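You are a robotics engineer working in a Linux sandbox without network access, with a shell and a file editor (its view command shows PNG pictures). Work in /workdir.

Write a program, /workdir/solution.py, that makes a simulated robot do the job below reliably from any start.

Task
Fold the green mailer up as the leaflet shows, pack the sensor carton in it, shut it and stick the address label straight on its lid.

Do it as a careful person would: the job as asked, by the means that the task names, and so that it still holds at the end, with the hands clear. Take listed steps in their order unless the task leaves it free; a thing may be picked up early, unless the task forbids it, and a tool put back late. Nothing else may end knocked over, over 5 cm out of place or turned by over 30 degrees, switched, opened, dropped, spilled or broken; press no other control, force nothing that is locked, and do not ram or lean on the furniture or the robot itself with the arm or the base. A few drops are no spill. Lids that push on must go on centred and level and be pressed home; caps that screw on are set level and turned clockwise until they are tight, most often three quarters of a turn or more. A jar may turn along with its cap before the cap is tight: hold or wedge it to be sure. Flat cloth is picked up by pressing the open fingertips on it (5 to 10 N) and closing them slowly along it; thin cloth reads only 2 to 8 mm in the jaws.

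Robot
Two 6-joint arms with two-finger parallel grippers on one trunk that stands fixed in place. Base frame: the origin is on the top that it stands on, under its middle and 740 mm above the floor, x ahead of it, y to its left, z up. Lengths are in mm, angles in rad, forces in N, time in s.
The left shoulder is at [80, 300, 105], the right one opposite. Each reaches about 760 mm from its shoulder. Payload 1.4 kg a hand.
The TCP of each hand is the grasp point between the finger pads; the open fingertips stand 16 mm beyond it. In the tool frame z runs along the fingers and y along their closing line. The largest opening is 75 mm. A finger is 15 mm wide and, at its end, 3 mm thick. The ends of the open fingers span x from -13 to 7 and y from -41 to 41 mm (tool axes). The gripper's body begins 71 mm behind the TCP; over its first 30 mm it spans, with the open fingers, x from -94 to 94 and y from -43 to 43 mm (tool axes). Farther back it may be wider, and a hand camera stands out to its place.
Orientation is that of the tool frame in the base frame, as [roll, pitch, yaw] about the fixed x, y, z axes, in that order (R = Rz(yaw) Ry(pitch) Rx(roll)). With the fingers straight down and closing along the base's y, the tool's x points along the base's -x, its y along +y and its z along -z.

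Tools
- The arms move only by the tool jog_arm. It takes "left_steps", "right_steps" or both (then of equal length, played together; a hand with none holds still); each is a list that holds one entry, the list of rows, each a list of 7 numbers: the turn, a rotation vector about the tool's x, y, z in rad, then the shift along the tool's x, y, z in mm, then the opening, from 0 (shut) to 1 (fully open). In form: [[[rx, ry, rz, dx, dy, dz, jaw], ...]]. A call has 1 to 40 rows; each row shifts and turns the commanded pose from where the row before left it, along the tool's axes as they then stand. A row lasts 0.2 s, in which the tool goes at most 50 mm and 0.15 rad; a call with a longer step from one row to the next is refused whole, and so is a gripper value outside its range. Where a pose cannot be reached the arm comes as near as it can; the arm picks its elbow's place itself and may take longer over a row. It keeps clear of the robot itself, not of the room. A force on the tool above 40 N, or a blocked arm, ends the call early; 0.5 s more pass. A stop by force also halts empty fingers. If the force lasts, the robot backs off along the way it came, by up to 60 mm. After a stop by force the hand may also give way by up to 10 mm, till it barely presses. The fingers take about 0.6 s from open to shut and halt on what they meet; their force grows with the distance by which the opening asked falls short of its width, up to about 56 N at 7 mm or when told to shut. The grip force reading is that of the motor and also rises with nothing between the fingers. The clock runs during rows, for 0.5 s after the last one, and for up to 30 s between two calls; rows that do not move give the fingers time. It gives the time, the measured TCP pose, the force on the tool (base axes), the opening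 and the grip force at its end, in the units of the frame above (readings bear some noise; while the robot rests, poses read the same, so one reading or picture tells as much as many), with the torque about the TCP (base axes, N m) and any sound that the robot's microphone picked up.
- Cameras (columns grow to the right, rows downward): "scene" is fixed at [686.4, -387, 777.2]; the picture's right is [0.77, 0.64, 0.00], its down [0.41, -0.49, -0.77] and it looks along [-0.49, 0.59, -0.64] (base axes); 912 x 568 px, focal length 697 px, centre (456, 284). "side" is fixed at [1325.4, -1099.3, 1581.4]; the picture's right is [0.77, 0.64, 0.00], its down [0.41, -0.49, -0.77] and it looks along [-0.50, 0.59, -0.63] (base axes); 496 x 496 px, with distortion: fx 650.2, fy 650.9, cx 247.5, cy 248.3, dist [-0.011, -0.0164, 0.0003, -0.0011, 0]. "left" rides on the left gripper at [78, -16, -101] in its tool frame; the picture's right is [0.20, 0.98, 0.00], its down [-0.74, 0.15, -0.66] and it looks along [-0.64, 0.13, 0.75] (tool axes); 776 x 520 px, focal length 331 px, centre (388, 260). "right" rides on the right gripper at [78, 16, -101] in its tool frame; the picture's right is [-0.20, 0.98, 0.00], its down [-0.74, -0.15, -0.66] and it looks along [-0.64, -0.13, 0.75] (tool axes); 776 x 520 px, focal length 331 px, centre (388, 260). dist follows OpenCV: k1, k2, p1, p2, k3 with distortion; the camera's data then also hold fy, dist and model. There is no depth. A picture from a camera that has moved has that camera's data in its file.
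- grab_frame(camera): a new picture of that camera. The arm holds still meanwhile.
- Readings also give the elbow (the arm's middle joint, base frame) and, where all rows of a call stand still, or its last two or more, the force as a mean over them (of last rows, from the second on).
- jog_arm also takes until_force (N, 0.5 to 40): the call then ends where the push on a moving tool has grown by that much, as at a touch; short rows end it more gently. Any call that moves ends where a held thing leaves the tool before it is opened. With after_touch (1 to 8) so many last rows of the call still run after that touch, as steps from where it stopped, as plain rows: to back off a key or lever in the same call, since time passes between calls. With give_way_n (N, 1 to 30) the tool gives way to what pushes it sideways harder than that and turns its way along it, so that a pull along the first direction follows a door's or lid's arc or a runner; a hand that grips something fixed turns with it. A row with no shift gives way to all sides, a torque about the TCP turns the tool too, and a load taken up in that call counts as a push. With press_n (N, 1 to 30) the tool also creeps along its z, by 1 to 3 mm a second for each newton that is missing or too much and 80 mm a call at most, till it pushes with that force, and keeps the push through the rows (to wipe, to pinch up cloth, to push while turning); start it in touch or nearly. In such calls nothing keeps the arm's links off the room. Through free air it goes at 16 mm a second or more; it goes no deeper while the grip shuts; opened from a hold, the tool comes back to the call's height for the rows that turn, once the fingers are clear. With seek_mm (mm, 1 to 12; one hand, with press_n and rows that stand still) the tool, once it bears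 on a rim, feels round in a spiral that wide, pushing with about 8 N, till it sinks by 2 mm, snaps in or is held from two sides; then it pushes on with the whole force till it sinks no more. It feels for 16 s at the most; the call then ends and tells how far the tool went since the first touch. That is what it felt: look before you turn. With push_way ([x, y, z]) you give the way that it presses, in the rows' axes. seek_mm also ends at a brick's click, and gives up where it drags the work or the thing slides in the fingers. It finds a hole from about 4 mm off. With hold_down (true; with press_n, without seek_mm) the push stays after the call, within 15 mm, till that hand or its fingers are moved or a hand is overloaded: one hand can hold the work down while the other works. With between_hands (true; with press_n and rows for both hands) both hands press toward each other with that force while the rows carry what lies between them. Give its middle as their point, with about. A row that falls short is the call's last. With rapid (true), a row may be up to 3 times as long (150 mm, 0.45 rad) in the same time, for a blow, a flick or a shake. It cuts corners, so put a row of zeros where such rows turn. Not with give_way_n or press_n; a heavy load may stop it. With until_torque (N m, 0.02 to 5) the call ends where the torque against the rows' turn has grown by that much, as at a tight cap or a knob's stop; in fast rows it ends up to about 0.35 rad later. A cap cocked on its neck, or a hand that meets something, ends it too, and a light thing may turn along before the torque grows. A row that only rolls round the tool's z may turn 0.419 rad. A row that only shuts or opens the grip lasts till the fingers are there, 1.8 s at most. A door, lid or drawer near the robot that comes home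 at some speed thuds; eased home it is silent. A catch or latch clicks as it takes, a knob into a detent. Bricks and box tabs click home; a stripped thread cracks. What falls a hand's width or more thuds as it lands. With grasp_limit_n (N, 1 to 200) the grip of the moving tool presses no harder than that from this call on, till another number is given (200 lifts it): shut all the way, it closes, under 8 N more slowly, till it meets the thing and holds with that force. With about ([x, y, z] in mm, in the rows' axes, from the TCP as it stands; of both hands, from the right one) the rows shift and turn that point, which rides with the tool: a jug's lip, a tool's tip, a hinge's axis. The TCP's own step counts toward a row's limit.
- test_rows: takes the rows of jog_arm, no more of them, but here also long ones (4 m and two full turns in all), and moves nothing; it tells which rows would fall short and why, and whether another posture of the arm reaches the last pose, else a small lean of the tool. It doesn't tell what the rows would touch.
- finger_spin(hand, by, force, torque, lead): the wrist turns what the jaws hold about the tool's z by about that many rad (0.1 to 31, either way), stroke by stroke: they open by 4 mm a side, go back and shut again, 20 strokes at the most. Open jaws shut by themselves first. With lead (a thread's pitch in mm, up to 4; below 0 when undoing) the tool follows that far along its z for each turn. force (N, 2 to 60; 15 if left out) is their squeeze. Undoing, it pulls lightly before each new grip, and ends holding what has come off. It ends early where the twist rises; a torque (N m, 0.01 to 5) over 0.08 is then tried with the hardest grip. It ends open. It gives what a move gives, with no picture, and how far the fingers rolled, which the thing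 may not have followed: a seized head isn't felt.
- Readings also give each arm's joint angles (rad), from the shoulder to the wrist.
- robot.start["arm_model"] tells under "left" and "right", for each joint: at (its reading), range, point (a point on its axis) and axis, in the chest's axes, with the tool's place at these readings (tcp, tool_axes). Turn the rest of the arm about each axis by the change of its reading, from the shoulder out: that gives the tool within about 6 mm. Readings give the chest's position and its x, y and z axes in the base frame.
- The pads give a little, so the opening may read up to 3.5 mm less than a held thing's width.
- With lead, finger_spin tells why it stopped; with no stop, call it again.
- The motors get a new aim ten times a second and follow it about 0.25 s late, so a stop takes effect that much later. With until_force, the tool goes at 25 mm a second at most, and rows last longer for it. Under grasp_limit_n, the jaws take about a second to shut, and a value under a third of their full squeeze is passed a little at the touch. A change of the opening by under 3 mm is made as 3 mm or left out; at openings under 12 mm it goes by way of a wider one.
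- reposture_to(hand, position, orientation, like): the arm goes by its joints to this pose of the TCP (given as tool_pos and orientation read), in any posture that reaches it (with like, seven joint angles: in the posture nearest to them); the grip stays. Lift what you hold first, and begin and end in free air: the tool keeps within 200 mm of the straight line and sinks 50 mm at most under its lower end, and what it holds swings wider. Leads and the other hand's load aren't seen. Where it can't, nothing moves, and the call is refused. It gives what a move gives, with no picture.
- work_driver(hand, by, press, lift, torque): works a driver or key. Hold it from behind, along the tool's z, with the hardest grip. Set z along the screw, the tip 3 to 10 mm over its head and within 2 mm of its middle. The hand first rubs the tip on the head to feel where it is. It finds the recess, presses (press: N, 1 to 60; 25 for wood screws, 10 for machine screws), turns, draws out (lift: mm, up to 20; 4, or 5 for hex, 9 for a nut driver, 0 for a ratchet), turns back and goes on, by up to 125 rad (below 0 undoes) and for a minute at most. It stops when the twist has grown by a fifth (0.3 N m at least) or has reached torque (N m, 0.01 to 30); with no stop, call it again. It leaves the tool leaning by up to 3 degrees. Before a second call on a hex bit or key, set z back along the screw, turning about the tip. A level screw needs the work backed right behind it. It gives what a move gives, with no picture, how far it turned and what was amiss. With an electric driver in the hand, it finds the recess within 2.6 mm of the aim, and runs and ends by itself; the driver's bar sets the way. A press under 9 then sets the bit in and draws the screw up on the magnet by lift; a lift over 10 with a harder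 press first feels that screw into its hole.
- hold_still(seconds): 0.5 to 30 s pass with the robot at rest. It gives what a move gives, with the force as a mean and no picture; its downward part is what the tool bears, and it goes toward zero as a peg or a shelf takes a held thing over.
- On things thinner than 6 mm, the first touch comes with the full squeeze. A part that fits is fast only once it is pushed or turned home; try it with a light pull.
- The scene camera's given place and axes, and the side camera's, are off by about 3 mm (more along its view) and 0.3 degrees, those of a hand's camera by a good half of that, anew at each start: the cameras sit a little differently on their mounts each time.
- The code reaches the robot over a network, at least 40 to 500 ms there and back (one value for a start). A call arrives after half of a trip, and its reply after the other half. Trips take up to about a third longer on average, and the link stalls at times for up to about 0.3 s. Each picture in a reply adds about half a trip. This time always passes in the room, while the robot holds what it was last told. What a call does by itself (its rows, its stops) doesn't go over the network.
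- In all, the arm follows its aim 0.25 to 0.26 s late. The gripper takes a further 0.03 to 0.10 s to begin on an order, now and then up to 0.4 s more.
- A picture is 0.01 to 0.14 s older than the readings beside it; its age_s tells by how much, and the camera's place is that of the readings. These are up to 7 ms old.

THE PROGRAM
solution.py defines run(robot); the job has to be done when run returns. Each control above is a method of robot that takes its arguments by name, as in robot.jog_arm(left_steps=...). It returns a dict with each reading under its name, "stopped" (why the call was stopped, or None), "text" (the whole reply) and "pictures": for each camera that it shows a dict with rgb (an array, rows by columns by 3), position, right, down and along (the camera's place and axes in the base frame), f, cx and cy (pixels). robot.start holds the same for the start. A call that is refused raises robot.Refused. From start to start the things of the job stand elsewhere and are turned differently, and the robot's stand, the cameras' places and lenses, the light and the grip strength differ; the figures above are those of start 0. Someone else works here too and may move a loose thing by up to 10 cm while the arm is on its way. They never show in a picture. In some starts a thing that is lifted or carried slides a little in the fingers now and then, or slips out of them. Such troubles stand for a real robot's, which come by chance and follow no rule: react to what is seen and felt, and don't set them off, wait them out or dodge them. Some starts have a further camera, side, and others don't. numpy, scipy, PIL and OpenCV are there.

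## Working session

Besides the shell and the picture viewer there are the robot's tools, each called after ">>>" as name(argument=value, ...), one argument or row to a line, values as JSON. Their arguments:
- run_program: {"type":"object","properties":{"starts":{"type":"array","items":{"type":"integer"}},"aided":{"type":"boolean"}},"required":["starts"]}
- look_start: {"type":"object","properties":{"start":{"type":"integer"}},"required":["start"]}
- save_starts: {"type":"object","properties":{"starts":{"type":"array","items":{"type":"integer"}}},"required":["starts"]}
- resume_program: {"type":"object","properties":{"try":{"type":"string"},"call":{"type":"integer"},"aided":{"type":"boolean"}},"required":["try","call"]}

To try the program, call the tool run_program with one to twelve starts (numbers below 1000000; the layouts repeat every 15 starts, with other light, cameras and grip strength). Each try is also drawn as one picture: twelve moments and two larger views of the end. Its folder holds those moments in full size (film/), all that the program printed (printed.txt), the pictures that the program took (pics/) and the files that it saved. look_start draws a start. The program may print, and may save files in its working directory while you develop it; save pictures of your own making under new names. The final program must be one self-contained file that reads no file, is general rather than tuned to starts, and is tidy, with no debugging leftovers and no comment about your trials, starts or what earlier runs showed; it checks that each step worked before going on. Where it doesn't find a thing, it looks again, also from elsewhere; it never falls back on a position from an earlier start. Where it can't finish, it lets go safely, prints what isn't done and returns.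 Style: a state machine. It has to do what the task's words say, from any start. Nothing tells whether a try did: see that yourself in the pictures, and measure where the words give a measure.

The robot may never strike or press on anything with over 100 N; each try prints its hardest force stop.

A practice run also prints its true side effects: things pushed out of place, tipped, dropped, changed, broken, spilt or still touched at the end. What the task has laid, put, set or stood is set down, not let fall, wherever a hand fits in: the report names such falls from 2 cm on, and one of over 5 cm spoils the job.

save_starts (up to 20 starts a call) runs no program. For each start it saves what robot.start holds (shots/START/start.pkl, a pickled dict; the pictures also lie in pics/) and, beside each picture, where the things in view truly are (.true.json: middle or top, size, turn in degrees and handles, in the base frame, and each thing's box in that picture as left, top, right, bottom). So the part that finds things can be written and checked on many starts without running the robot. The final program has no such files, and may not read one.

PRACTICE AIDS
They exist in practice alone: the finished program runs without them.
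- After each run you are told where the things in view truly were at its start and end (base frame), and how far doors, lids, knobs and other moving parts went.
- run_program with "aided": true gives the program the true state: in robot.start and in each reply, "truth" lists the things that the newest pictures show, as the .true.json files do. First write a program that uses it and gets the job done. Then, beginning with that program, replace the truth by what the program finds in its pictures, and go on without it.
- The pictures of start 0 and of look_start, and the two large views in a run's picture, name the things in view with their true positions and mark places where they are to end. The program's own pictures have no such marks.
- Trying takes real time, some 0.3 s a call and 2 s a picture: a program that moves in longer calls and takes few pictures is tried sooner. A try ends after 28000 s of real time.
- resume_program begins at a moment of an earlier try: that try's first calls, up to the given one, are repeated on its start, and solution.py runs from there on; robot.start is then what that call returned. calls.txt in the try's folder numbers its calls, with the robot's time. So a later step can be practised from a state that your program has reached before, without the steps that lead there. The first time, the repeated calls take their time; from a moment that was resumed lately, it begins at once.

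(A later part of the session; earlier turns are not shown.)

```bash
cd /workdir; sed -n 22,52p src/c_motion.py; cat src/d_fold.py
```

```text
        self.pose, self.gap, self.frames, self.touch = pose, gap, frames, touch
        self.force, self.point, self.torque, self.beside = force, point, torque, None

    def wrench(self):
        return np.r_[self.force, cross(self.pose[:3, :3] @ self.point, self.force) + self.torque]


def paired(steps):
    """The steps that the two hands make at the same time."""
    for hand in HANDS:
        steps[hand].beside = steps[opposite(hand)]
    return steps


class Obstacles:
    """What one arm has to keep clear of."""

    def __init__(self, cell, hand, frames=None, other=None, skip=()):
        self.cell, self.hand, self.arm = cell, hand, cell.arms[hand]
        frames = cell.tracker.frames() if frames is None else frames
        clouds = [apply(frames[name], panel.cloud) for name, panel in PANELS.items() if name not in skip]
        clouds += [cloud for name, cloud in cell.things.items() if name not in skip]
        self.cloud = np.vstack(clouds)
        name = opposite(hand)
        q, gap = other or (cell.where(name) if name in cell.holding else (cell.parking[name], 0))
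        tool, points, _ = cell.tracker.true_chain(name, q)
        self.other_links = cell.arms[name].links(points)
        self.other_hand = apply(tool, np.vstack([part.cloud for part in cell.arms[name].hand_parts(gap)]))

    def over_table(self, points):
        return np.maximum(points[..., 2], points[..., 0] - self.cell.table_edge - 5).min()
from c_motion import *
from contextlib import suppress
from itertools import islice, product
from functools import lru_cache, partial


# ---------------------------------------------------------------- working the card

LID_BACK = 8  # degrees by which the lid is kept leaning back
GRIP = 48    # N
EAR_STAGES = (-25, 0, 35, 70, 105, 145)
LOCKED = {"outer": 90, "top": 80, "inner": 100, "front ear": 90, "back ear": 90}
SPRUNG = {"outer": 51, "top": 50, "inner": 40}
KEEPS = 0.6  # share of a fold that stays after it has been held for some seconds


@lru_cache(maxsize=500)
def frames_at(x, y, yaw, *angles):
    return panel_frames(frame((x, y, 0), rot(Z, yaw)), dict(zip(CREASES, angles)))


class Folder(Cell):
    """Ways to lift, grip, drag and fold the mailer's panels."""

    def posed(self, folds=(), place=None):
        """The panels' frames with some creases, or the mailer's place, changed."""
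        folds = dict(folds)
        return frames_at(*(self.tracker["base"] if place is None else place),
                         *(folds.get(name, self.tracker.angle(name)) for name in CREASES))

    def expect(self, folds=(), sigma=6.0, shift=3.0, place=None):
        """Tell the tracker what a move should have done."""
        for name, angle in dict(folds).items():
            self.tracker.reset(name, angle, sigma)
        if place is not None:
            self.tracker["base"][:] = place
        self.tracker.loosen("base", [shift, shift, shift / 2])

    def look(self, *cameras):
        matches = [self.tracker.update(self.view(camera), 3) for camera in cameras]
        return {name: sum(match[name] for match in matches) for name in PANELS}

    def calibrate(self, hand, count):
        """Look at the mailer from several sides, so that the tracker learns the arm's errors."""
        random, obstacles = np.random.default_rng(0), Obstacles(self, hand, other=self.where(opposite(hand)))
        eye, gaze = vec(78, -16 if hand == LEFT else 16, -101), vec(-0.64, 0.13 if hand == LEFT else -0.13, 0.75)
        poses, used = [], [self.joints(hand)]
        for _ in range(1500):
            first, tilt, second = random.random(3) * (360, 50, 360)
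            R = rot(Z, first) @ rot(Y, 180 + tilt) @ rot(Z, second)
            target = apply(self.tracker.base(), random.uniform((-60, -50, 0), (30, 50, 0)))
            pose = placed(target - R @ gaze * random.uniform(190, 290), R, eye)
            if (R @ gaze)[2] < -0.55 and len(poses) < 40:
                q = self.arms[hand].solve(pose)
                if self.arms[hand].margin(q) > 0.15 and obstacles.room(q, 0) > 35:
                    poses.append((pose, q))
        for index in range(count if poses else 0):
            gaps = [min(np.linalg.norm((q - old) * (1, 1, 1, 1, 1, 0.6)) for old in used) for _, q in poses]
            pose, q = poses[np.argmax(gaps) if index else np.argmin(gaps)]
            used.append(q)
            self.travel(hand, pose)
            self.look(hand)

    def arrive(self, hand, steps):
        first = next(iter(steps))
        self.travel(hand, first.pose, first.gap)
        self.look(hand)

    def approach(self, what, steps_of, options):
        """Choose a plan for one hand, go to its first step and look from there."""
        try:
            for self.berth in BERTHS:
                hand, details = self.choose(what, steps_of, options)
                self.park(opposite(hand))
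                with suppress(Crowded):
                    self.arrive(hand, steps_of(*details))
                    if self.passes(hand, self.aims(hand, steps_of(*details))):
                        self.trace(what, hand, details)
                        return hand, details
            raise Failed("found no room between the arms to " + what)
        finally:
            self.berth = BERTHS[0]

    # While one hand works, the other presses the mailer's base onto the table.

    def press_steps(self, spot, heading, pitch, roll, force=18):
        base = self.tracker.base()
        R, point = base[:3, :3] @ aimed(heading, pitch, roll), apply(base, (*spot, CARD + 3 * cos(pitch)))
        down = placed(point, R, TIP)
        return [Step(frame(20 * Z - R[:, 2] * 25) @ down), Step(frame(4 * Z) @ down),
                *[Step(frame(-2 * Z) @ down, force=-2 * Z)] * 3, Step(down, force=-force * Z)]

    def press(self, hand, meanwhile):
        """Hold the base down, clear of the mailer as it will stand `meanwhile`."""
        side = 1 if hand == LEFT else -1

        def steps_of(*hold):
            above, *_, down = self.press_steps(*hold)
            return [above] + [Step(down.pose, frames=frames, touch=["base"]) for frames in meanwhile]

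        options = [((turn - pitch) / 10 - u / 5, hand, ((u, -side * 40), side * (90 + turn), pitch, roll))
                   for u, turn, pitch, roll in product((5, 25), (-30, 0, 20, 40), (45, 60, 75), (0, 90, -90, 180))]
        _, hold = self.approach("hold the base down", steps_of, options)
        self.move(hand, self.press_steps(*hold)[:-1], 10)
        self.hold_down(hand, 17, 0)
        self.trace("holds", hand)
        self.expect(shift=2)

    def unpress(self, hand):
        pose = self.pose(hand)
        self.move(hand, [Step(pose), Step(frame(20 * Z - pose[:3, 2] * 25) @ pose)], 12)

    def slide(self, shift):
        """Draw the flat blank along the table under a fingertip."""
        def steps_of(*hold):
            steps, pull = self.press_steps((-35, 0), *hold, 7), 4 * unit(shift) - 8 * Z
            return steps + [Step(frame(shift * t) @ steps[-1].pose, force=pull) for t in (0, 0.65, 1.3)]

        options = [(pitch / 10, hand, (heading, pitch, roll))
                   for hand, heading, pitch, roll in product(HANDS, (0, 90, -90), (90, 70, 50), (0, 180))]
        hand, details = self.approach("slide the blank", steps_of, options)
        self.move(hand, steps_of(*details), 10)
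        self.trace("slid", hand)
        self.unpress(hand)
        self.expect(shift=5 + 0.25 * np.linalg.norm(shift), place=self.tracker["base"] + 0.9 * shift)
        self.look("scene", hand)

    # The front wall is first lifted where it juts over the table's edge: one fingertip presses behind
    # its crease, the other takes its cut edge, and the hand swings about the first.

    def pinch_steps(self, across, swing, flip):
        panel, frames = PANELS["front"], self.posed()
        outward, axis = (frames["base"][:3, :3] @ v for v in (panel.outward, panel.axis))
        R = attitude(-Z, flip * axis)
        side = np.sign(R[:, 1] @ outward)
        edge = apply(frames["front"], (HALF_DEPTH + WALL, across, CARD / 2))
        behind = min(22.0, 68 - WALL * cos(self.tracker.angle("front")))
        press = apply(frames["base"], (HALF_DEPTH - behind, across, CARD))
        dip = min(0.0, edge[2] - 13.5)

        def step(height, gap, force, turned):
            inner = TIP - side * (gap / 2 + 1.5) * Y
            pose = placed(press - outward * 1.5 + height * Z, rot(axis, turned) @ R, inner)
            return Step(pose, gap, -force * Z, inner, axis * 3 * (turned - dip), frames, ["front"])

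        return [step(40 + edge[2], 75, 0, dip), step(5, 75, 0, dip), step(-2, 75, 2, dip), step(0, 75, 18, dip)] + [
            step(0, 67 - 12 * t * t, 18 + 4 * t, dip + (swing - dip) * t) for t in np.linspace(0, 1, 8)] + [
            step(45, 75, 0, swing)]

    def overhang(self, across):
        return apply(self.tracker.base(), (HALF_DEPTH + WALL, across, 0))[0] - self.table_edge

    def pinch_up(self, places):
        options = [(swing / 2, hand, (across, swing, flip))
                   for swing, hand, across, flip in product((45, 38, 31, 24), HANDS, places, SIDES)]
        hand, details = self.approach("lift the front wall", self.pinch_steps, options)
        steps = self.pinch_steps(*details)
        for step in steps[4:-1]:
            step.gap = 0
        self.move(hand, steps[:2], 20)
        self.trim(hand, steps[1], np.eye(3)[:2], 1)
        self.move(hand, steps[2:3] * 3 + steps[3:4], 6)
        self.trace("pressed", hand)
        self.move(hand, steps[4:5] * 3, 20, grasp_limit_n=9)
        self.trace("pinched", hand)
        self.move(hand, steps[5:-1], 10, turn=0.06)
        self.trace("swung", hand)
        self.wait(4)
        self.move(hand, [Step(steps[-2].pose, 75)], 20)
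        self.move(hand, steps[-1:], 20)
        rest = self.tracker.angle("front")
        self.expect({"front": max(rest, 0.5 * rest + 0.8 * details[1])}, 10, 6)
        self.look("scene", hand)

    # A raised panel is gripped by its faces; the fingers may come steeper than it stands.

    def grip_step(self, name, grip, frames, gap=0.0, back=0.0, **load):
        spot, lean, flip = grip
        panel = PANELS[name]
        along, closing = panel.axis * sin(lean) - panel.outward * cos(lean), flip * Z
        R = np.array([cross(closing, along), closing, along]).T
        pose = frames[name] @ placed(vec(*spot, CARD / 2) + panel.outward * back, R, TIP)
        return Step(pose, gap, frames=frames, touch=[name], **load)

    def grip_depth(self, name, grip):
        return PANELS[name].length - PANELS[name].outward @ (vec(*grip[0], 0) - PANELS[name].crease)

    def scoop_steps(self, name, grip, steep):
        """From clear of the panel's edge to open fingers that have bent it up toward the angle `steep`."""
        rest, depth = self.tracker.angle(name), self.grip_depth(name, grip)
        edge = vec(*grip[0], 0) + PANELS[name].outward * depth
        final = self.posed({name: steep})
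        for angle, slack, back in [(rest, 14, depth + 12), (rest, 14, 0)] + [
                (rest + (steep - rest) * t, 6 + 4 * t, 0) for t in (0.25, 0.5, 0.75, 1)]:
            frames = self.posed({name: angle})
            gap = max(13.0, depth * np.tan(np.radians(steep - angle)) + CARD / cos(steep - angle) + slack)
            step = self.grip_step(name, grip, final, gap, back)
            shift = apply(frames[name], edge) - apply(final[name], edge)
            step.pose[:3, 3] += shift + final[name][:3, 2] * (gap - CARD - slack) / 2
            step.frames = frames
            yield step

    def scoop(self, hand, name, grip, steep):
        steps = list(self.scoop_steps(name, grip, steep))
        self.move(hand, steps[:2], 12)
        self.trace("around", hand)
        if steep - self.tracker.angle(name) > 5:
            self.move(hand, steps[2:], 5)
        self.set_gap(hand, 0, grasp_limit_n=GRIP)
        self.trace("gripped", hand)
        if not 1 < self.gap(hand) < 6:
            self.move(hand, steps[1::-1], 12)
            self.expect({name: self.tracker.angle(name)}, 10, 12)
            raise Failed("the fingers missed a panel")
        self.expect({name: steep}, 3, 4)

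    def let_go(self, hand, name, grip):
        self.draw_off(hand, 24, (self.grip_depth(name, grip) + 16) / cos(grip[1]))

    def drag_way(self, goal):
        """Places that lead the mailer to the goal, turning it clockwise, clear of the other things."""
        start = self.tracker["base"].copy()
        outline = apply(inv(self.tracker.base()), np.vstack([apply(T, PANELS[name].cloud[::4])
                                                             for name, T in self.posed({"front": 90}).items()]))
        things = cKDTree(np.vstack([*self.things.values(), BALL * 55])[:, :2])
        turn = goal[2] - start[2]
        count = int(max(abs(turn) / 14, np.linalg.norm(goal[:2] - start[:2]) / 30)) + 1
        way = [start]
        for left in range(count, 0, -1):
            plain = way[-1] + (goal - way[-1]) / left
            turned = (outline @ rot(Z, plain[2]).T)[:, :2]

            def cost(place):
                room = things.query(turned + place[:2], distance_upper_bound=60)[0].min()
                return (np.linalg.norm(place - plain) + 4 * max(0, 30 - room)
                        + 4 * max(0, place[0] + turned[:, 0].mean() - self.table_edge + 35))

            way.append(min(plain + cuboid(range(-30, 31, 10), range(-30, 31, 10), [0]), key=cost)
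                       if left > 1 else goal)
        return way

    def front_grips(self, depth):
        return [((HALF_DEPTH + WALL - depth, v), lean, flip)
                for v, lean, flip in product((0, -30, 30, -55, 55), range(-40, 41, 10), SIDES)]

    def drag(self, goal):
        """Grip the front wall and take the mailer toward the goal, as far as one grip allows."""
        way, rest = self.drag_way(goal), self.tracker.angle("front")
        upright = max(rest, 88)
        stages = [self.posed({"front": upright}, place) for place in way]
        settled = max(rest, 0.52 * upright)

        def leaving(grip, end):
            for back in (0, 0, 38):
                step = self.grip_step("front", grip, stages[end], 24 + 0.6 * (upright - settled), back)
                step.pose[:3, 3] -= stages[end]["front"][:3, 2] * (step.gap - 20) / 2
                yield step

        def steps_of(grip, steep, end):
            yield from islice(self.scoop_steps("front", grip, steep), 2)
            yield from leaving(grip, end)
            yield from (self.grip_step("front", grip, frames) for frames in stages[end::-2])

        options = [(3 * end - extra / 8, hand, (grip, rest + extra, end)) for end, extra, hand, grip
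                   in product(range(len(way) - 1, 0, -2), (0, 20, 34, 47), HANDS, self.front_grips(22))
                   if rest + extra <= max(rest, 85)]
        hand, (grip, steep, end) = self.approach("drag the mailer", steps_of, options)
        self.scoop(hand, "front", grip, steep)
        raising = [self.posed({"front": angle}) for angle in np.linspace(steep, upright, 4)[1:]]
< truncated lines 301-302 >
...hand, self.grip_step("front", grip, stages[end]), np.eye(3)[:2], 1)
        self.trace("dragged %d of %d" % (end, len(way) - 1), hand)
        self.move(hand, list(leaving(grip, end)))
        self.expect({"front": settled}, 6, 8, way[end])
        self.look("scene", hand)

    def take(self, hand, place):
        """Grip the front wall, bring the mailer to a place and hold it down there."""
        rest, side = self.tracker.angle("front"), 1 if hand == RIGHT else -1
        start = self.tracker["base"].copy()
        stages = [self.posed({"front": 89}, start + (place - start) * t) for t in np.linspace(0, 1, 5)]

        def steps_of(grip):
            return [*islice(self.scoop_steps("front", grip, rest), 2),
                    *(self.grip_step("front", grip, frames) for frames in stages[::2])]

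        options = [(lean + v / 2, hand, (((HALF_DEPTH + WALL - 17, side * v), side * lean, -side),))
                   for lean, v in product((30, 37, 44), (38, 46))]
        self.release()
        _, (grip,) = self.approach("take the mailer", steps_of, options)
        self.scoop(hand, "front", grip, rest)
        self.move(hand, [self.grip_step("front", grip, frames, force=-Z) for frames in stages], 16)
        self.trim(hand, self.grip_step("front", grip, stages[-1]), np.eye(3)[:2], 1)
        self.hold_down(hand, 16, 24)
        self.expect({"front": 89}, 3, 6, place)
        self.trace("holds", hand)
        self.look("scene")

    def carry_to(self, place):
        """Slide the mailer to a place with the hand that holds it, and let go."""
        (hand, (unloaded, gap)), before = self.holding.popitem(), self.tracker.base()
        self.expect(shift=5, place=place)
        self.play({hand: [(unloaded, 0), (self.tracker.base() @ inv(before) @ unloaded, 0)]}, 12)
        self.draw_off(hand, gap, 45)
        self.look("scene", hand)

    def fold_front(self, top):
        rest = self.tracker.angle("front")
        settled = max(rest, KEEPS * top)

        def sweep(grip, angles):
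            return [self.grip_step("front", grip, self.posed({"front": angle}), force=-4 * Z) for angle in angles]

        def steps_of(grip, steep):
            yield from islice(self.scoop_steps("front", grip, steep), 2)
            yield from sweep(grip, (100, top))

        options = [(-extra / 8, hand, (grip, rest + extra))
                   for extra, hand, grip in product((0, 12, 24), HANDS, self.front_grips(28))]
        hand, (grip, steep) = self.approach("fold the front wall", steps_of, options)
        self.scoop(hand, "front", grip, steep)
        self.move(hand, sweep(grip, np.linspace(steep, top, 8)[1:]))
        self.trace("over", hand)
        self.wait(9)
        self.move(hand, sweep(grip, np.linspace(top, settled, 6)[1:]))
        self.expect({"front": settled}, 4, 6)
        self.let_go(hand, "front", grip)
        self.look("scene", hand)

    # The back wall is folded by a wing of the lid: up to plumb while the other hand holds the base,
    # then over it while the hand itself pushes the crease onto the table.

    def back_step(self, wing, grip, back, bend, push=0.0, moment=0.0):
        """`push` (N) is downward, `moment` (N mm) is the one that the back wall's crease resists with."""
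        frames = self.posed({"back": back, "lid": -LID_BACK * min(1, back / 60), wing: bend})
        forward = (moment / WALL + push * cos(back)) / max(sin(back), 0.5)
        step = self.grip_step(wing, grip, frames, force=forward * frames["base"][:3, 0] - push * Z)
        step.point = apply(inv(step.pose), apply(frames["lid"], (-115, wing[1] * 30, 0)))
        step.touch += ["lid"]
        return step

    def wing_grips(self, leans):
        return [(hand, ("wing", s), ((-180, s * 103), lean * s, flip))
                for (hand, s), lean, flip in product(((LEFT, -1), (RIGHT, 1)), leans, SIDES)]

    def raise_back(self, top):
        rest = self.tracker.angle("back")

        def raising(wing, grip, bend, last, count):
            return [self.back_step(wing, grip, rest + (top - rest) * t, bend + (last - bend) * t)
                    for t in np.linspace(0, 1, count)]

        def steps_of(wing, grip, bend, last):
            return [*islice(self.scoop_steps(wing, grip, bend), 2), *raising(wing, grip, bend, last, 4),
                    self.back_step(wing, grip, KEEPS * top, last)]

        options = [(-(bend + last) / 4, hand, (wing, grip, bend, last)) for (hand, wing, grip), bend, last
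                   in product(self.wing_grips((-30, -15, 0, 15, 30)), (15, 25, 35, 45), (0, 15, 30)) if last <= bend]
        hand, (wing, grip, bend, last) = self.approach_held(
            "raise the back wall", steps_of, options, lambda s: [(10, 0), (10, -45 * s), (30, -45 * s)])
        self.scoop(hand, wing, grip, bend)
        self.move(hand, raising(wing, grip, bend, last, 10)[1:])
        self.trace("up", hand)
        self.wait(6)
        self.move(hand, [self.back_step(wing, grip, back, last) for back in np.linspace(top, KEEPS * top, 5)[1:]])
        self.expect({"back": KEEPS * top, "lid": 0, wing: last}, 6, 3)
        self.let_go(hand, wing, grip)
        self.expect({wing: max(0, 0.5 * bend - 8)}, 6, 1)
        self.look("scene", hand)

    def fold_back(self, top, seconds):
        """The other hand holds the mailer until the wall is plumb."""
        rest, (holder,) = self.tracker.angle("back"), self.holding
        hand, plumb = opposite(holder), min(top, 85)

        def steps_of(wing, grip, bend, last):
            return [*islice(self.scoop_steps(wing, grip, bend), 2), self.back_step(wing, grip, plumb, bend),
                    self.back_step(wing, grip, top, last)]

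        options = [(-(bend - last) / 4, hand, (wing, grip, bend + self.tracker.angle(wing), last))
                   for (by, wing, grip), bend, last
                   in product(self.wing_grips((-60, -45, -30, -15, 15, 30, 45, 60)), (0, 12, 24), (0, -12)) if by == hand]
        holding, self.holding = self.holding, {} if top > 100 else self.holding
        try:
            _, (wing, grip, bend, last) = self.choose("fold the back wall", steps_of, options)
        finally:
            self.holding = holding
        self.arrive(hand, steps_of(wing, grip, bend, last))
        self.scoop(hand, wing, grip, bend)

        def swing(start, end, push, moments):
            self.move(hand, [self.back_step(wing, grip, back, np.interp(back, (plumb, 150), (bend, last)),
                                            push, moment) for back, moment in np.linspace((start, moments[0]), (end, moments[1]), 7)[1:]])

        swing(rest, plumb, 0, (80, 180))
        self.trace("plumb", hand)
        if top > 100:
            self.move(hand, [self.back_step(wing, grip, plumb, bend, 12, 180)])
            self.expect({"back": plumb, "lid": -LID_BACK, wing: bend}, 6, 2)
            self.release()
            self.park(holder)
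            self.trace("alone", hand)
            swing(plumb, top, 12, (200, 330))
            self.trace("over", hand)
            self.wait(seconds)
            swing(top, 92, 10, (250, 40))
        self.move(hand, [self.back_step(wing, grip, 92, 0, 0, 80)])
        self.trim(hand, self.back_step(wing, grip, 92, 0))
        self.trace("returned", hand)
        self.expect({"back": 85, "lid": 0, wing: 0}, 6, 6)
        self.let_go(hand, wing, grip)
        self.look("scene", hand)

    # An ear is swept round by the shut fingers.

    def touching(self, name, spot, R, frames):
        """The pose at which the shut fingers just touch the outside of a panel, their tip by `spot`."""
        pose = placed(apply(frames[name], (*spot, 0)), R, TIP)
        fingers = np.vstack([part.cloud for part in self.arms[LEFT].hand_parts(0)[:2]])
        local = apply(inv(frames[name]) @ pose, fingers)
        depth = local[PANELS[name].depth_inside(local[:, :2]) > -2, 2].max()
        return frame(-frames[name][:3, 2] * depth) @ pose

    def ear_steps(self, name, top, aims, height, count=5):
        """`aims` are the fingers' heading (from straight inward to the back), pitch and roll at EAR_STAGES."""
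        panel, rest = PANELS[name], self.tracker.angle(name)
        side, spot = name[1], (np.sign(panel.corners[0, 0]) * (HALF_DEPTH + height), name[1] * 127)
        steps = []
        for angle in [rest - 25, *np.linspace(rest, top, count)]:
            heading, pitch, roll = (np.interp(angle, EAR_STAGES, values) for values in aims)
            R = self.tracker.base()[:3, :3] @ aimed(-side * (90 + heading), pitch, side * roll)
            frames = self.posed({name: angle})
            push = max(0, panel.stiffness * min(angle - rest, 0.42 * angle + 7) / 38)
            steps.append(Step(self.touching(name, spot, R, frames), force=push * frames[name][:3, 2],
                              frames=self.posed({name: max(angle, rest)}), touch=[name]))
        pose = steps[0].pose
        return [Step(frame(-pose[:3, 2] * 35) @ pose)] + steps

    def fold_ear(self, name, top):
        hand, rest = RIGHT if name[1] > 0 else LEFT, self.tracker.angle(name)
        if name[0] == "back ear":
            aims = [(vec(10, 35, 60, 78, 82, 92) + turn, vec(45, 38, 43, 44, 42, 36) + tilt,
                     vec(-60, -85, -120, -145, -158, -180) + roll)
                    for turn, tilt, roll in product((0, -10, -20), (0, -5, 6), (0, -12, 12))]
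        else:
            aims = [np.outer(aim, np.ones(6)) for aim in product((10, -5, -20), (35, 50, 65), (0, 90, -90, 180))]
        options = [(-height / 2, hand, (top, aim, height)) for aim, height in product(aims, (14, 20, 26))]
        hand, details = self.approach("fold an ear", partial(self.ear_steps, name), options)
        steps = self.ear_steps(name, *details, 12)
        self.move(hand, steps, 12)
        self.trace("swept", hand)
        self.trim(hand, steps[-1])
        self.trace("trimmed", hand)
        self.wait(7)
        self.expect({name: max(rest, 0.57 * top)}, 6, 2)
        self.tracker.loosen(name[0][:-4], 7 if name[0] == 'back ear' else 1)
        self.correction[hand][:] = 0
        self.move(hand, self.ear_steps(name, *details)[::-1], 15)
        self.look("scene", hand)

    # A side flap lies flat. Tipping the mailer onto it by the front wall starts its crease.

    def tipped(self, side, angle):
        base = self.tracker.base() @ turn_about(vec(0, side * HALF_WIDTH, 0), X, -side * angle)
        angles = {name: self.tracker.angle(name) for name in CREASES}
        return panel_frames(base, {**angles, "front": 88, ("outer", side): max(angle, angles["outer", side])})

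    def tip_over(self, side, top):
        rest = self.tracker.angle("front")

        def tipping(grip, angles):
            for angle in angles:
                frames = self.tipped(side, angle)
                step = self.grip_step("front", grip, frames, force=-5 * Z * min(1, angle / 15))
                step.point = apply(inv(step.pose), apply(frames["outer", side], (50, side * 135, 0)))
                yield step

        def steps_of(grip):
            return [*islice(self.scoop_steps("front", grip, rest), 2), *tipping(grip, (0, top / 2, top))]

        options = [(side * grip[0][1] / 8, hand, (grip,)) for hand, grip in product(HANDS, self.front_grips(26))]
        hand, (grip,) = self.approach("tip the mailer", steps_of, options)
        self.scoop(hand, "front", grip, rest)
        self.move(hand, list(tipping(grip, np.linspace(0, top, 7))))
        self.trace("tipped", hand)
        self.wait(5)
        self.move(hand, list(tipping(grip, np.linspace(top, 0, 7))))
        self.trace("down", hand)
        self.expect({"front": 85, ("outer", side): 0.5 * top}, 7, 8)
        self.let_go(hand, "front", grip)
        self.look("scene", hand)

    # The side is rolled up by the open hand: the upper fingertip leads the inner wall up, over and down
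    # into the mailer, the lower one comes to bear on the outer wall, and shutting clicks the tabs home.

    def roll_step(self, side, hold, outer, curl, reach, pitch, gap, push):
        """The upper fingertip is on the inner wall, `reach` from its crease, and pushes it with `push` N."""
        along, first, last, flip = hold
        lean = np.interp(outer + curl, (45, 125), (first, last))
        frames = self.posed({("outer", side): outer, ("top", side): curl, ("inner", side): curl, "lid": -LID_BACK})
        fingers = vec(0, -side * cos(pitch), -sin(pitch)) * cos(lean) - X * sin(lean)
        closing = flip * vec(0, -side * sin(pitch), cos(pitch))
        R = self.tracker.base()[:3, :3] @ np.array([cross(closing, fingers), closing, fingers]).T
        upper = TIP + flip * Y * (gap / 2 + np.interp(curl, (20, 60), (3, 0)))
        wall = frames["inner", side]
        pose = placed(apply(wall, (along, side * (153 + reach), -7 * sin(lean))), R, upper)
        touch = [(name, side) for name in ("outer", "top", "inner")]
        return Step(pose, gap, push * wall[:3, 2], upper, frames=frames, touch=touch)

    def roll_steps(self, side, hold, low):
        rest = self.tracker.angle(("outer", side))
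        stages = [(rest, 0, 42, low, 14, 0), (max(rest, 45), 3, 40, low, 20, 1.5), (68, 8, 38, low, 45, 2),
                  (90, 14, 37, low + 4, 66, 3), (90, 30, 36, 48, 66, 4), (90, 45, 36, 58, 56, 4),
                  (90, 60, 34, 70, 42, 3), (90, 72, 33, 82, 30, 1.5), (90, 82, 34, 90, 26, 0)]
        steps = [self.roll_step(side, hold, *stage) for stage in stages]
        under = frame(-9 * Z) @ steps[0].pose
        away = frame(self.tracker.base()[:3, 1] * side * 34) @ under
        return [Step(away, 14), Step(under, 14, touch=steps[0].touch)] + steps

    def roll_side(self, side):
        hand = RIGHT if side > 0 else LEFT
        options = [(-abs(last - first) / 8 - low / 6, hand, ((along, first, last, flip), low))
                   for (along, last), first, flip, low
                   in product(((27, 13), (22, 20), (17, 28)), (-10, 0, 10, 20), SIDES, (25, 35, 45))]
        hand, details = self.approach("roll up a side", partial(self.roll_steps, side), options)
        steps = self.roll_steps(side, *details)
        self.move(hand, steps, 8)
        self.trim(hand, steps[-1])
        self.trace("rolled", hand)
        self.set_gap(hand, 0, grasp_limit_n=200)
        self.trace("shut", hand)
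        clicks, unloaded = self.readings["text"].count("click"), self.aim[hand]
        self.set_gap(hand, 0, grasp_limit_n=16)
        for _ in range(5):
            if clicks < 2 and apply(self.pose(hand), TIP)[2] > 7:
                self.bear(hand, -8 * Z)
                self.trace("down", hand)
                clicks += self.readings["text"].count("click")
        self.play({hand: [(frame((self.pose(hand) - unloaded)[2, 3] * Z) @ unloaded, 0)]}, 8)
        self.draw_off(hand, 24, 75)
        self.expect({(name, side): angle for name, angle in (LOCKED if clicks else SPRUNG).items()}, 3, 3)
        self.look("scene", hand)
        return clicks
```

```bash
cd /workdir; cat src/e_pack.py; cat dev/exp.py dev/h.py dev/dj.py dev/dry.py
```

```text
from d_fold import *


# ---------------------------------------------------------------- packing and shutting

CARTON = vec(115, 56, 32)
STOP = 27     # degrees: the lid, when a half-bent wing stands on its side wall
FOLDED = 150  # degrees: the tuck flap, pinched onto the lid
LEAN = 45     # degrees between the fingers and the wing that they lead down
WINGS = {RIGHT: ("wing", 1), LEFT: ("wing", -1)}


class Packer(Folder):
    """Ways to pack the carton and to shut the lid over it."""

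    def carton_steps(self, carton, lean, flip, turn, tilt, shift):
        """The carton goes in tilted, so that the hand keeps off the open lid."""
        hold = placed((0, 0, 19), attitude(vec(sin(lean), 0, -cos(lean)), flip * X), TIP)
        goal = self.tracker.base() @ frame((shift, 0, CARD + CARTON[1] / 2 * sin(tilt)), rot(Y, tilt) @ rot(Z, turn))
        start, end = carton @ hold, goal @ hold
        lifted, over = frame(78 * Z) @ start, frame(goal[:3, 2] * 74) @ end
        touch = ["carton", "base"]
        return [Step(frame(55 * Z) @ start, 75), Step(start, 75, touch=touch),
                *(Step(blend(lifted, over, t), CARTON[1], touch=touch) for t in np.linspace(0, 1, 6)),
                Step(end, CARTON[1] + 5, frames=self.posed({"lid": -LID_BACK}), touch=touch)]

    def pack(self, carton):
        options = [(-abs(lean) / 10 - tilt / 4, hand, (lean, flip, turn, tilt, shift))
                   for hand, lean, flip, turn, tilt, shift
                   in product(HANDS, (0, 15, -15), SIDES, (90, -90), (6, 10, 14), (-8, -4, 0, 4))]
        hand, details = self.approach("pack the carton", partial(self.carton_steps, carton), options)
        steps = self.carton_steps(carton, *details)
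        self.move(hand, steps[:1])
        self.trim(hand, steps[0])
        self.move(hand, steps[1:2], 12)
        self.set_gap(hand, 0, grasp_limit_n=20)
        self.trace("gripped", hand)
        for step in steps[2:]:
            step.gap = 0
        self.move(hand, steps[2:-1], 20)
        self.trace("over", hand)
        self.view(hand)
        self.move(hand, steps[-1:], 10)
        self.trace("down", hand)
        self.draw_off(hand, CARTON[1] + 6, 70)
        del self.things["carton"]
        self.expect(shift=4)
        self.look("scene", hand)

    # The flaps of the lid spring back too far to enter by themselves. The first hand bends its wing far over,
    # so that it stays nearly square. The second leans the lid on its own half-bent wing while the first folds
    # the tuck flap onto the lid; then it bends that wing square, and both lead the lid down.

    def wing_step(self, hand, lean, folds, place=None, gap=0.0, back=0.0, push=0.0):
        wing, frames = WINGS[hand], self.posed(folds, place)
        step = self.grip_step(wing, ((-188, wing[1] * 108), wing[1] * lean, wing[1]), frames, gap, force=-push * Z)
        step.pose = step.pose @ frame(-back * Z)
        step.point = apply(inv(step.pose), apply(frames["lid"], (-188, wing[1] * 77, 0)))
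        return step

    def wing_stages(self, first, lean, turn):
        """Steps for both hands; the mailer is swung aside while the first wing is bent farthest."""
        second, side, start = opposite(first), WINGS[first][1], self.tracker["base"].copy()
        rests, goal = [self.tracker.angle(WINGS[hand]) for hand in (first, second)], self.station(-25 * side)

        def stage(angles, moved=0.0, swung=0.0, gap=0.0, back=0.0):
            folds = {"lid": 0, "tuck": -8, WINGS[first]: angles[0], WINGS[second]: angles[1]}
            place = start + (goal - start) * moved + side * swung * turn * Z
            return paired({hand: self.wing_step(hand, leaning, folds, place, gap, back)
                           for hand, leaning in ((first, lean), (second, LEAN))})

        return [stage(rests, 0, 0, 24, 40), stage(rests, 0, 0, 24), stage(rests),
                *(stage((max(angle, rests[0]), 0), moved, swung) for angle, moved, swung
                  in ((30, 0.2, 0), (60, 0.5, 0.1), (86, 0.8, 0.4), (112, 1, 0.7), (135, 1, 1))),
                *(stage(angles, 1, swung) for angles, swung
                  in (((112, 15), 0.7), ((88, 50), 0.3), ((78, 86), 0), ((78, 66), 0), ((78, 48), 0)))]

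    def station(self, y):
        """A place of the mailer at the table's edge, its front toward the robot."""
        return vec(max(self.table_edge - 62, min(300, self.table_edge - 45)), y, -180)

    def together(self, stages, pace, **options):
        if not self.play({hand: self.aims(hand, [stage[hand] for stage in stages]) for hand in HANDS}, pace, **options):
            raise Failed("the hands were stopped at the lid")
        self.trace("together", LEFT); self.trace("", RIGHT)

    def crease_wings(self, first):
        """Ends with the second hand still gripping its wing."""
        options = [(-turn / 5, None, (first, 30, turn)) for turn in (14, 24)]
        _, details = self.choose("crease the wings", self.wing_stages, options)
        self.trace("wings", None, details)
        for hand in HANDS:
            self.arrive(hand, [self.wing_stages(*details)[0][hand]])
        stages = self.wing_stages(*details)
        self.together(stages[:2], 12)
        self.together(stages[2:3], 12, grasp_limit_n=GRIP)
        self.together(stages[3:8], 12)
        self.view("scene")
        self.wait(5)
        self.together(stages[8:11], 12)
        self.wait(3)
        self.together(stages[11:], 12)
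        self.draw_off(first, 20, 45)
        self.expect({"lid": 0, "tuck": 0, WINGS[first]: 78, WINGS[opposite(first)]: 48}, 5, 5,
                    self.station(-25 * WINGS[first][1]))

    def lean_lid(self, hand):
        self.move(hand, [self.wing_step(hand, LEAN, {"lid": lid, WINGS[hand]: 47}, push=8)
                         for lid in (0, 10, 20, STOP + 2)], 8)
        self.trace("leans", hand)
        self.expect({"lid": STOP}, 3, 4)
        self.holding[hand] = self.aim[hand], 20
        self.look("scene", opposite(hand))

    def straddle(self, aim, folds, reach, gap, push=0.0, down=0.0, tilt=None):
        """One fingertip is on the tuck flap, `reach` from its crease, and pushes it; the other is over the lid."""
        side, across, lean, flip = aim
        frames, slope = self.posed(folds), folds["lid"] + folds["tuck"]
        tilt = max(0, slope - folds["tuck"] / 2 - 92) if tilt is None else tilt
        R = self.tracker.base()[:3, :3] @ rot(Y, tilt)
        along, closing = R @ vec(0, -side * sin(lean), -cos(lean)), R @ (flip * X)
        front = TIP + flip * Y * (gap / 2 + np.interp(slope - tilt, (60, 120), (3, 0)))
        point = apply(frames["tuck"], (-225 - reach, side * across, 0)) + R @ Z * 6 * sin(lean)
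        return Step(placed(point, np.array([cross(closing, along), closing, along]).T, front), gap,
                    push * frames["tuck"][:3, 2] - down * Z, front, frames=frames, touch=["lid", "tuck"])

    def pushing_tuck(self, aim, angle, push=0.0):
        return self.straddle(aim, {"lid": self.tracker.angle("lid"), "tuck": angle},
                             np.interp(angle, (0, 90), (41, 37)), np.interp(angle, (70, 105), (56, 50)), push)

    def pinching_tuck(self, aim, folds, down):
        return self.straddle(aim, folds, 35, 70 * cos(folds["tuck"] / 2) + 4, down=down)

    def tuck_steps(self, *aim):
        rest, lid = self.tracker.angle("tuck"), self.tracker.angle("lid")
        steps = [self.pushing_tuck(aim, angle) for angle in (rest - 30, *np.linspace(rest, 105, 4))]
        steps[0].frames = self.posed()
        return steps + [self.pinching_tuck(aim, {"lid": lid, "tuck": angle}, 2) for angle in (125, FOLDED)]

    def fold_tuck(self, hand):
        """The fingertip follows the flap round, pushing the harder the less it gives; then the fingers pinch it."""
        side = WINGS[hand][1]
        options = [(lean + across, hand, (side, across, lean, side)) for across, lean in product((25, 32), (43, 47))]
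        _, aim = self.approach("fold the tuck flap", self.tuck_steps, options)
        steps = self.tuck_steps(*aim)
        self.trim(hand, steps[0])
        crease = frame((225, 0, -CARD / 2)) @ inv(self.posed()["lid"])
        angle, push = self.tracker.angle("tuck"), 2.0
        for _ in range(24):
            step = self.pushing_tuck(aim, angle + 12, push)
            self.move(hand, [step], 8, grasp_limit_n=GRIP)
            along, _, out = apply(crease @ self.pose(hand), step.point)
            gained = np.degrees(np.arctan2(out, -along)) + 5 - angle
            angle += max(0, gained)
            push = np.clip(push + (11 - gained) / 8, 1, 12)
            self.trace("tuck %.0f r %.0f f %.1f" % (angle, np.hypot(along, out), push), hand)
            if angle > 102:
                break
        else:
            raise Failed("the tuck flap did not give")
        steps[-2].force = step.force / 2
        self.move(hand, steps[-2:], 8)
        self.trace("pinched", hand)
        self.expect({"tuck": FOLDED}, 6, 2)
        return aim

    def lowering_stages(self, first, aim):
        second = opposite(first)

        def stage(lid, wing, down, push=0.0, gap=0.0, back=0.0):
            folds = {"lid": lid, "tuck": FOLDED, WINGS[second]: wing}
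            return paired({first: self.pinching_tuck(aim, folds, down),
                           second: self.wing_step(second, LEAN, folds, None, gap, back, push)})

        return [stage(STOP, 47, 2, 2), stage(STOP, 62, 2, 1), stage(STOP, 78, 2, 1), stage(STOP, 93, 2, 1), stage(29, 93, 3, 1),
                stage(31, 91, 5, 2), stage(37, 90, 5, 2), *(stage(37, 90, 5, 0, 16, back) for back in (0, 0, 0, 50))]

    def shutting_steps(self, aim):
        """The flap is let out behind the front wall, and the fingertip on the lid presses it home."""
        steps = [self.pinching_tuck(aim, {"lid": lid, "tuck": tuck}, 4)
                 for lid, tuck in ((48, FOLDED), (58, 145), (66, 135), (70, 125))]
        flip, last = aim[3], steps[-1]
        spot = apply(inv(last.frames["lid"]) @ last.pose, TIP - flip * Y * last.gap / 2) * (1, 1, 0)
        for lid, gap, tilt, down in ((73, 54, 28, 4), (80, 62, 20, 5), (91, 66, 15, 8)):
            step = self.straddle(aim, {"lid": lid, "tuck": 180 - lid}, 0, gap, down=down, tilt=tilt)
            step.point = TIP - flip * Y * gap / 2
            step.pose = placed(apply(step.frames["lid"], spot) + 6 * sin(aim[2]) * Z, step.pose[:3, :3], step.point)
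            steps.append(step)
        return steps + [Step(frame(45 * Z) @ steps[-1].pose, 66, frames=steps[-1].frames)]

    def shut_lid(self, first, aim):
        stages = self.lowering_stages(first, aim)
        del self.holding[opposite(first)]
        for i in range(7):
            self.together(stages[i:i + 1], 8)
        self.view("scene")
        self.together(stages[7:], 10)
        for step in self.shutting_steps(aim)[:-1]:
            self.move(first, [step], 8)
            self.trace("shut", first); self.view("scene")
        self.wait(8)
        self.move(first, self.shutting_steps(aim)[-1:], 8)
        self.trace("off", first)
        self.expect({"lid": 88, "tuck": 92, **{wing: 89 for wing in WINGS.values()}}, 3, 5)
        self.look("scene", *HANDS)

    def closing_steps(self, heading, pitch, roll):
        R, lid = self.tracker.base()[:3, :3] @ aimed(180 + heading, pitch, roll), self.tracker.angle("lid")
        steps = []
        for angle, push in [(lid - 15, 0), *((angle, 6) for angle in np.linspace(lid, 92, 4))]:
            frames = self.posed({"lid": angle, "tuck": 90})
            steps.append(Step(self.touching("lid", (-205, 0), R, frames), force=-push * Z,
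                              frames=self.posed({"lid": max(angle, lid)}), touch=["lid", "tuck"]))
        return steps

    def press_lid(self):
        options = [(pitch / 10 - heading / 10, hand, (WINGS[hand][1] * heading, pitch, WINGS[hand][1] * roll))
                   for hand, heading, pitch, roll in product(HANDS, (0, 30), (85, 70, 55), (180, 135, -135))]
        hand, details = self.approach("press the lid home", self.closing_steps, options)
        steps = self.closing_steps(*details)
        self.move(hand, steps, 6)
        self.trace("down", hand)
        self.bear(hand, -10 * Z)
        self.trace("pressed", hand)
        self.wait(8)
        self.move(hand, [Step(frame(35 * Z) @ steps[-1].pose)], 8)
        self.trace("off", hand)
        self.expect({"lid": 88, "tuck": 92}, 3, 3)
        self.look("scene", hand)
from dj import *
from d_fold import *
from e_pack import *
CK=('051_start1','shut')
def go(c,p):
    c.play({LEFT:[(frame((-15,0,35))@c.aim[LEFT],66)]},10); c.look('scene'); c.trace('up',LEFT)
    c.press_lid(); c.wait(30); c.view('scene'); c.trace('end'); c.wait(30); c.view('scene'); c.trace('end'); checkpoint(c,'shut')
def run(robot):
    c,p=begin(robot,ck=CK,cls=J)
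    try: go(c,p)
    finally: p.save()
"""development harness: logging proxy, checkpoints, truth"""
import sys,os,pickle,glob,json,time
sys.path.insert(0,'/workdir/src')
from c_motion import *
np.set_printoptions(precision=1,suppress=True,linewidth=200)
TN={'front wall':'front','back wall':'back','lid':'lid','tuck flap':'tuck'}
for s_,w in ((1,'right'),(-1,'left')):
    TN.update({w+' front ear':('front ear',s_),w+' back ear':('back ear',s_),w+' outer wall':('outer',s_),w+' wall top':('top',s_),w+' inner wall':('inner',s_),w+' lid wing':('wing',s_)})
def ab(n): return n[:2].upper() if isinstance(n,str) else ''.join(w[0] for w in n[0].split())+'+-'[n[1]<0]
class Proxy:
    def __init__(s,robot,model=None,calls=0):
        s.robot=robot; s.start=dict(robot.start); s.calls=calls; s.log=[]; s.truth={}; s.Refused=getattr(robot,'Refused',Exception); s.r=s.start; s.dry=getattr(robot,'dry',False) is True; s.tag=''
        if model: s.start['arm_model']=model
        s.note(s.start)
    def note(s,r):
        for t in r.get('truth') or []: s.truth[t['name'].replace('green mailer','').strip()]=t
    def __getattr__(s,n):
        def f(**a):
            r=getattr(s.robot,n)(**a); s.calls+=1; s.note(r)
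            if n=='grab_frame': s.log.append(dict(tag=s.tag,cam=a['camera'],pic=r['pictures'][a['camera']],r={k:v for k,v in s.r.items() if k not in('pictures','text')},truth=list(s.truth.values()),call=s.calls))
            elif n!='test_rows':
                s.r=r; x=[l for l in r['text'].split('\n') if l and not l.startswith(('t:','left_','right_','chest','left joints','right joints'))]
                if x or r['stopped']: print('  TEXT',s.calls,r['stopped'],[l[:160] for l in x if l!=r['stopped']])
            return r
        return f
    def save(s):
        if not s.dry: pickle.dump(s.log,open('log.pkl','wb'))
    def angles(s): return {TN[n]:t['now'] for n,t in s.truth.items() if n in TN}
    def base(s): t=s.truth['']; return vec(t['centre'][0],t['centre'][1],(t['yaw']-90+180)%360-180)
    def done(s,n):
        A=s.angles(); ok=lambda k:A.get(('outer',k),0)>88 and A.get(('top',k),0)+A.get(('inner',k),0)>176
        return (ok(1) and ok(-1)) if n in('front','back') else not isinstance(n,str) and n[0]!='wing' and ok(n[1])
    def ang(s,*tag):
        print(*tag,' '.join(f"{ab(n)}={a:.0f}" for n,a in s.angles().items() if abs(a)>1.5 and not s.done(n)),'|',s.base(),s.truth['']['tilt'],'c%d'%s.calls,flush=True)
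def adopt(c):
    """put the truth into the tracker"""
    p=c.robot; t=c.tracker
    if p.dry and getattr(c,'adopted',0): return
    c.adopted=1; b=p.base(); d=b-t['base']; d[2]=(d[2]+180)%360-180
    if abs(d[2])>90: b[2]+=180; d[2]=(d[2]+360)%360-180
    if np.abs(d).max()>1.5: t.reset('base',b,[1,1,.6])
    for n,a in p.angles().items(): t.reset(n,a,1 if abs(a)>1 else .2)
def see(c,*cams,tag=''):
    c.robot.tag=tag
    for cam in cams:
        v=c.view(cam)
        if not c.robot.dry: m=sum(c.tracker.update(v,3).values()); c.robot.log[-1]['tracker']=(c.tracker.x.copy(),c.tracker.P.copy()); print('  see',cam[0],m,end='')
    print()
def checkpoint(c,name):
    p=c.robot
    if p.dry: return
    d={k:v for k,v in c.__dict__.items() if k not in('robot','readings','arms','tracker')}
    pickle.dump(dict(d=d,x=c.tracker.x,P=c.tracker.P,calls=p.calls,model=p.start['arm_model'],truth=p.truth,r={k:v for k,v in c.readings.items() if k!='pictures'}),open(f'ck_{name}.pkl','wb')); print('CHECKPOINT',name,p.calls)
def begin(robot,ck=None,start=None,calls=0,cls=None):
    cls=cls or Cell
    if ck:
        k=pickle.load(open(glob.glob('/workdir/runs/%s*/ck_%s.pkl'%ck)[0],'rb'))
        if getattr(robot,'dry',0) is True: robot.load(k['r'],k['model'],k['d']['aim'])
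        p=Proxy(robot,k['model'],k['calls']); p.truth={**k['truth'],**({} if p.dry else p.truth)}; p.start={**k['r'],**p.start}; p.r=p.start
        c=cls(p); c.__dict__.update(k['d']); c.tracker.x,c.tracker.P=k['x'],k['P']; return c,p
    p=Proxy(robot,pickle.load(open(f'/workdir/shots/{start%15}/start.pkl','rb'))['arm_model'] if start is not None else None,calls); return cls(p),p
def show(c,h,tag='',pt=TIP):
    T=inv(c.tracker.base())@c.pose(h); print(' ',tag,h[0],apply(T,pt),'z',T[:3,2].round(2).tolist(),'F',vec(*c.readings[h+'_contact_force']),'gap',c.gap(h),'grip',c.readings[h+'_gripper_force'])
from h import *
import d_fold,e_pack
def block(lo,hi,step=12):
    g=cuboid(*[np.linspace(a,b,int((b-a)/step)+2) for a,b in zip(lo,hi)])
    return g[(np.isclose(g,lo)|np.isclose(g,hi))[:,:2].any(1)|np.isclose(g[:,2],hi[2])]
class Dev:
    verbose=True; cheat=True
    def trace(s,tag,h=None,d=None):
        if d is not None: tag+=' '+''.join(str(d).replace('np.float64','').replace('array','').replace('.,',',').split())[:70]
        if h: T=inv(s.tracker.base())@s.pose(h); print(f"  {tag} {h[0]} {apply(T,TIP)} F{vec(*s.readings[h+'_contact_force']).round()} gap {s.gap(h):.1f}/{s.readings[h+'_gripper_force']:.0f}",end=' ')
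        else: print(' ',tag,end=' ')
        if s.robot.dry: print()
        else: s.robot.ang()
    def look(s,*cams):
        p=s.robot
        if p.dry: return {n:vec(30,30) for n in PANELS}
        k=len(p.log); before=(s.tracker.x.copy(),s.tracker.P.copy()); m=super().look(*cams); p.log[k]['before']=before
        if s.verbose:
            e={n:s.tracker.angle(n)-a for n,a in p.angles().items()}; d=s.tracker['base']-p.base(); d[2]=(d[2]+180)%360-180
            print('   look',k,''.join(c[0] for c in cams),sum(m.values()).astype(int),'err',d,*[f'{ab(n)}{x:+.0f}' for n,x in e.items() if abs(x)>1.8],*[f'[{ab(n)}={s.tracker.angle(n):.0f}]' for n in CREASES if n not in e and abs(s.tracker.angle(n))>2])
            if s.cheat and (np.abs(d).max()>7 or max(map(abs,e.values()))>6): print('   ADOPT'); s.tracker.x,s.tracker.P=before; adopt(s); d_fold.Folder.look(s,*cams)
        return m
    def aims(s,hand,steps):
        if s.robot.dry: steps=[Step(t.pose,t.gap) for t in steps]
        return super().aims(hand,steps)
    def choose(s,what,steps_of,options):
        try: return super().choose(what,steps_of,options)
        except Failed:
            import prim; prim.explain(s,steps_of,options); raise
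    def truth_things(s):
        t=s.robot.truth; a,b=t['sensor carton'],t['address label']
        s.things['carton']=apply(frame(vec(*a['centre'])*(1,1,0),rot(Z,a['yaw'])),block((-58,-28,0),(58,28,32)))
        s.things['dispenser']=apply(frame(vec(*b['centre'])*(1,1,0),rot(Z,b['yaw']-90)),block((-98,-57,0),(20,57,75)))
class J(Dev,e_pack.Packer): pass
"""python3 dry.py [run prefix|sN] : runs exp.run on a kinematic stand-in"""
from h import *
import mont,io,contextlib
class Fake:
    dry=True
    def __init__(s,st,r={},truth=None):
        s.st=st; s.truth=truth; s.load({**st,**r},st['arm_model'])
    def load(s,r,model,aim=None):
        s.start={**r,'arm_model':model,'truth':s.truth}; s.r=dict(s.start); s.k={h:Arm(s.start,h) for h in HANDS}; s.T=dict(aim) if aim else {h:read_pose(s.r,h) for h in HANDS}; s.rows=0
    def test_rows(s,**a): return {'text':''}
    def reposture_to(s,hand,position,orientation,like): s.T[hand]=frame(position,Rotation.from_euler('xyz',orientation).as_matrix()); return dict(s.r,text='',stopped=None)
    def hold_still(s,**a): return dict(s.r,text='',stopped=None)
    def jog_arm(s,**a):
        s.r=dict(s.r,text='',stopped=None,truth=None); s.rows+=3+max(len(v[0]) for k,v in a.items() if 'steps' in k)
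        for h in HANDS:
            q=read_joints(s.r,h)
            for r in a.get(h+'_steps',[[]])[0]:
                assert np.linalg.norm(r[:3])<.15 and np.linalg.norm(r[3:6])<50
                s.T[h]=s.T[h]@frame(r[3:6],rotv(r[:3])); q1=s.k[h].solve(s.T[h]); m=s.k[h].margin(q1); q=q if q1 is None else q1; s.r[h+'_finger_gap']=max(2.4,75*r[6])
                if m<-.03: print('  DRY short',h,q.round(2).tolist())
            s.r[h+'_tool_pos']=s.T[h][:3,3]; s.r[h+'_orientation']=Rotation.from_matrix(s.T[h][:3,:3]).as_euler('xyz'); s.r[h+'_joint angles']=np.insert(q,2,0)
        return s.r
    def grab_frame(s,camera): return {'pictures':{camera:s.st['pictures'][camera]}}
def fake(a):
    if a.startswith('s'):
        n=int(a[1:]); r={}; truth=json.load(open(glob.glob(f'/workdir/shots/{n}/pics/*scene*.true.json')[0]))
    else: l=mont.load(a)[-1]; r,truth=l['r'],l['truth']; n=int(glob.glob(f'/workdir/runs/{a}*')[0].split('start')[1])%15
    return Fake(pickle.load(open(f'/workdir/shots/{n}/start.pkl','rb')),r,truth['things'] if isinstance(truth,dict) else truth)
if __name__=='__main__':
    import exp
    f=fake(sys.argv[1] if len(sys.argv)>1 else 's8'); t0=time.time(); exp.run(f); print('dry ok, robot s',f.rows*.2,'cpu',round(time.time()-t0,1))
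```

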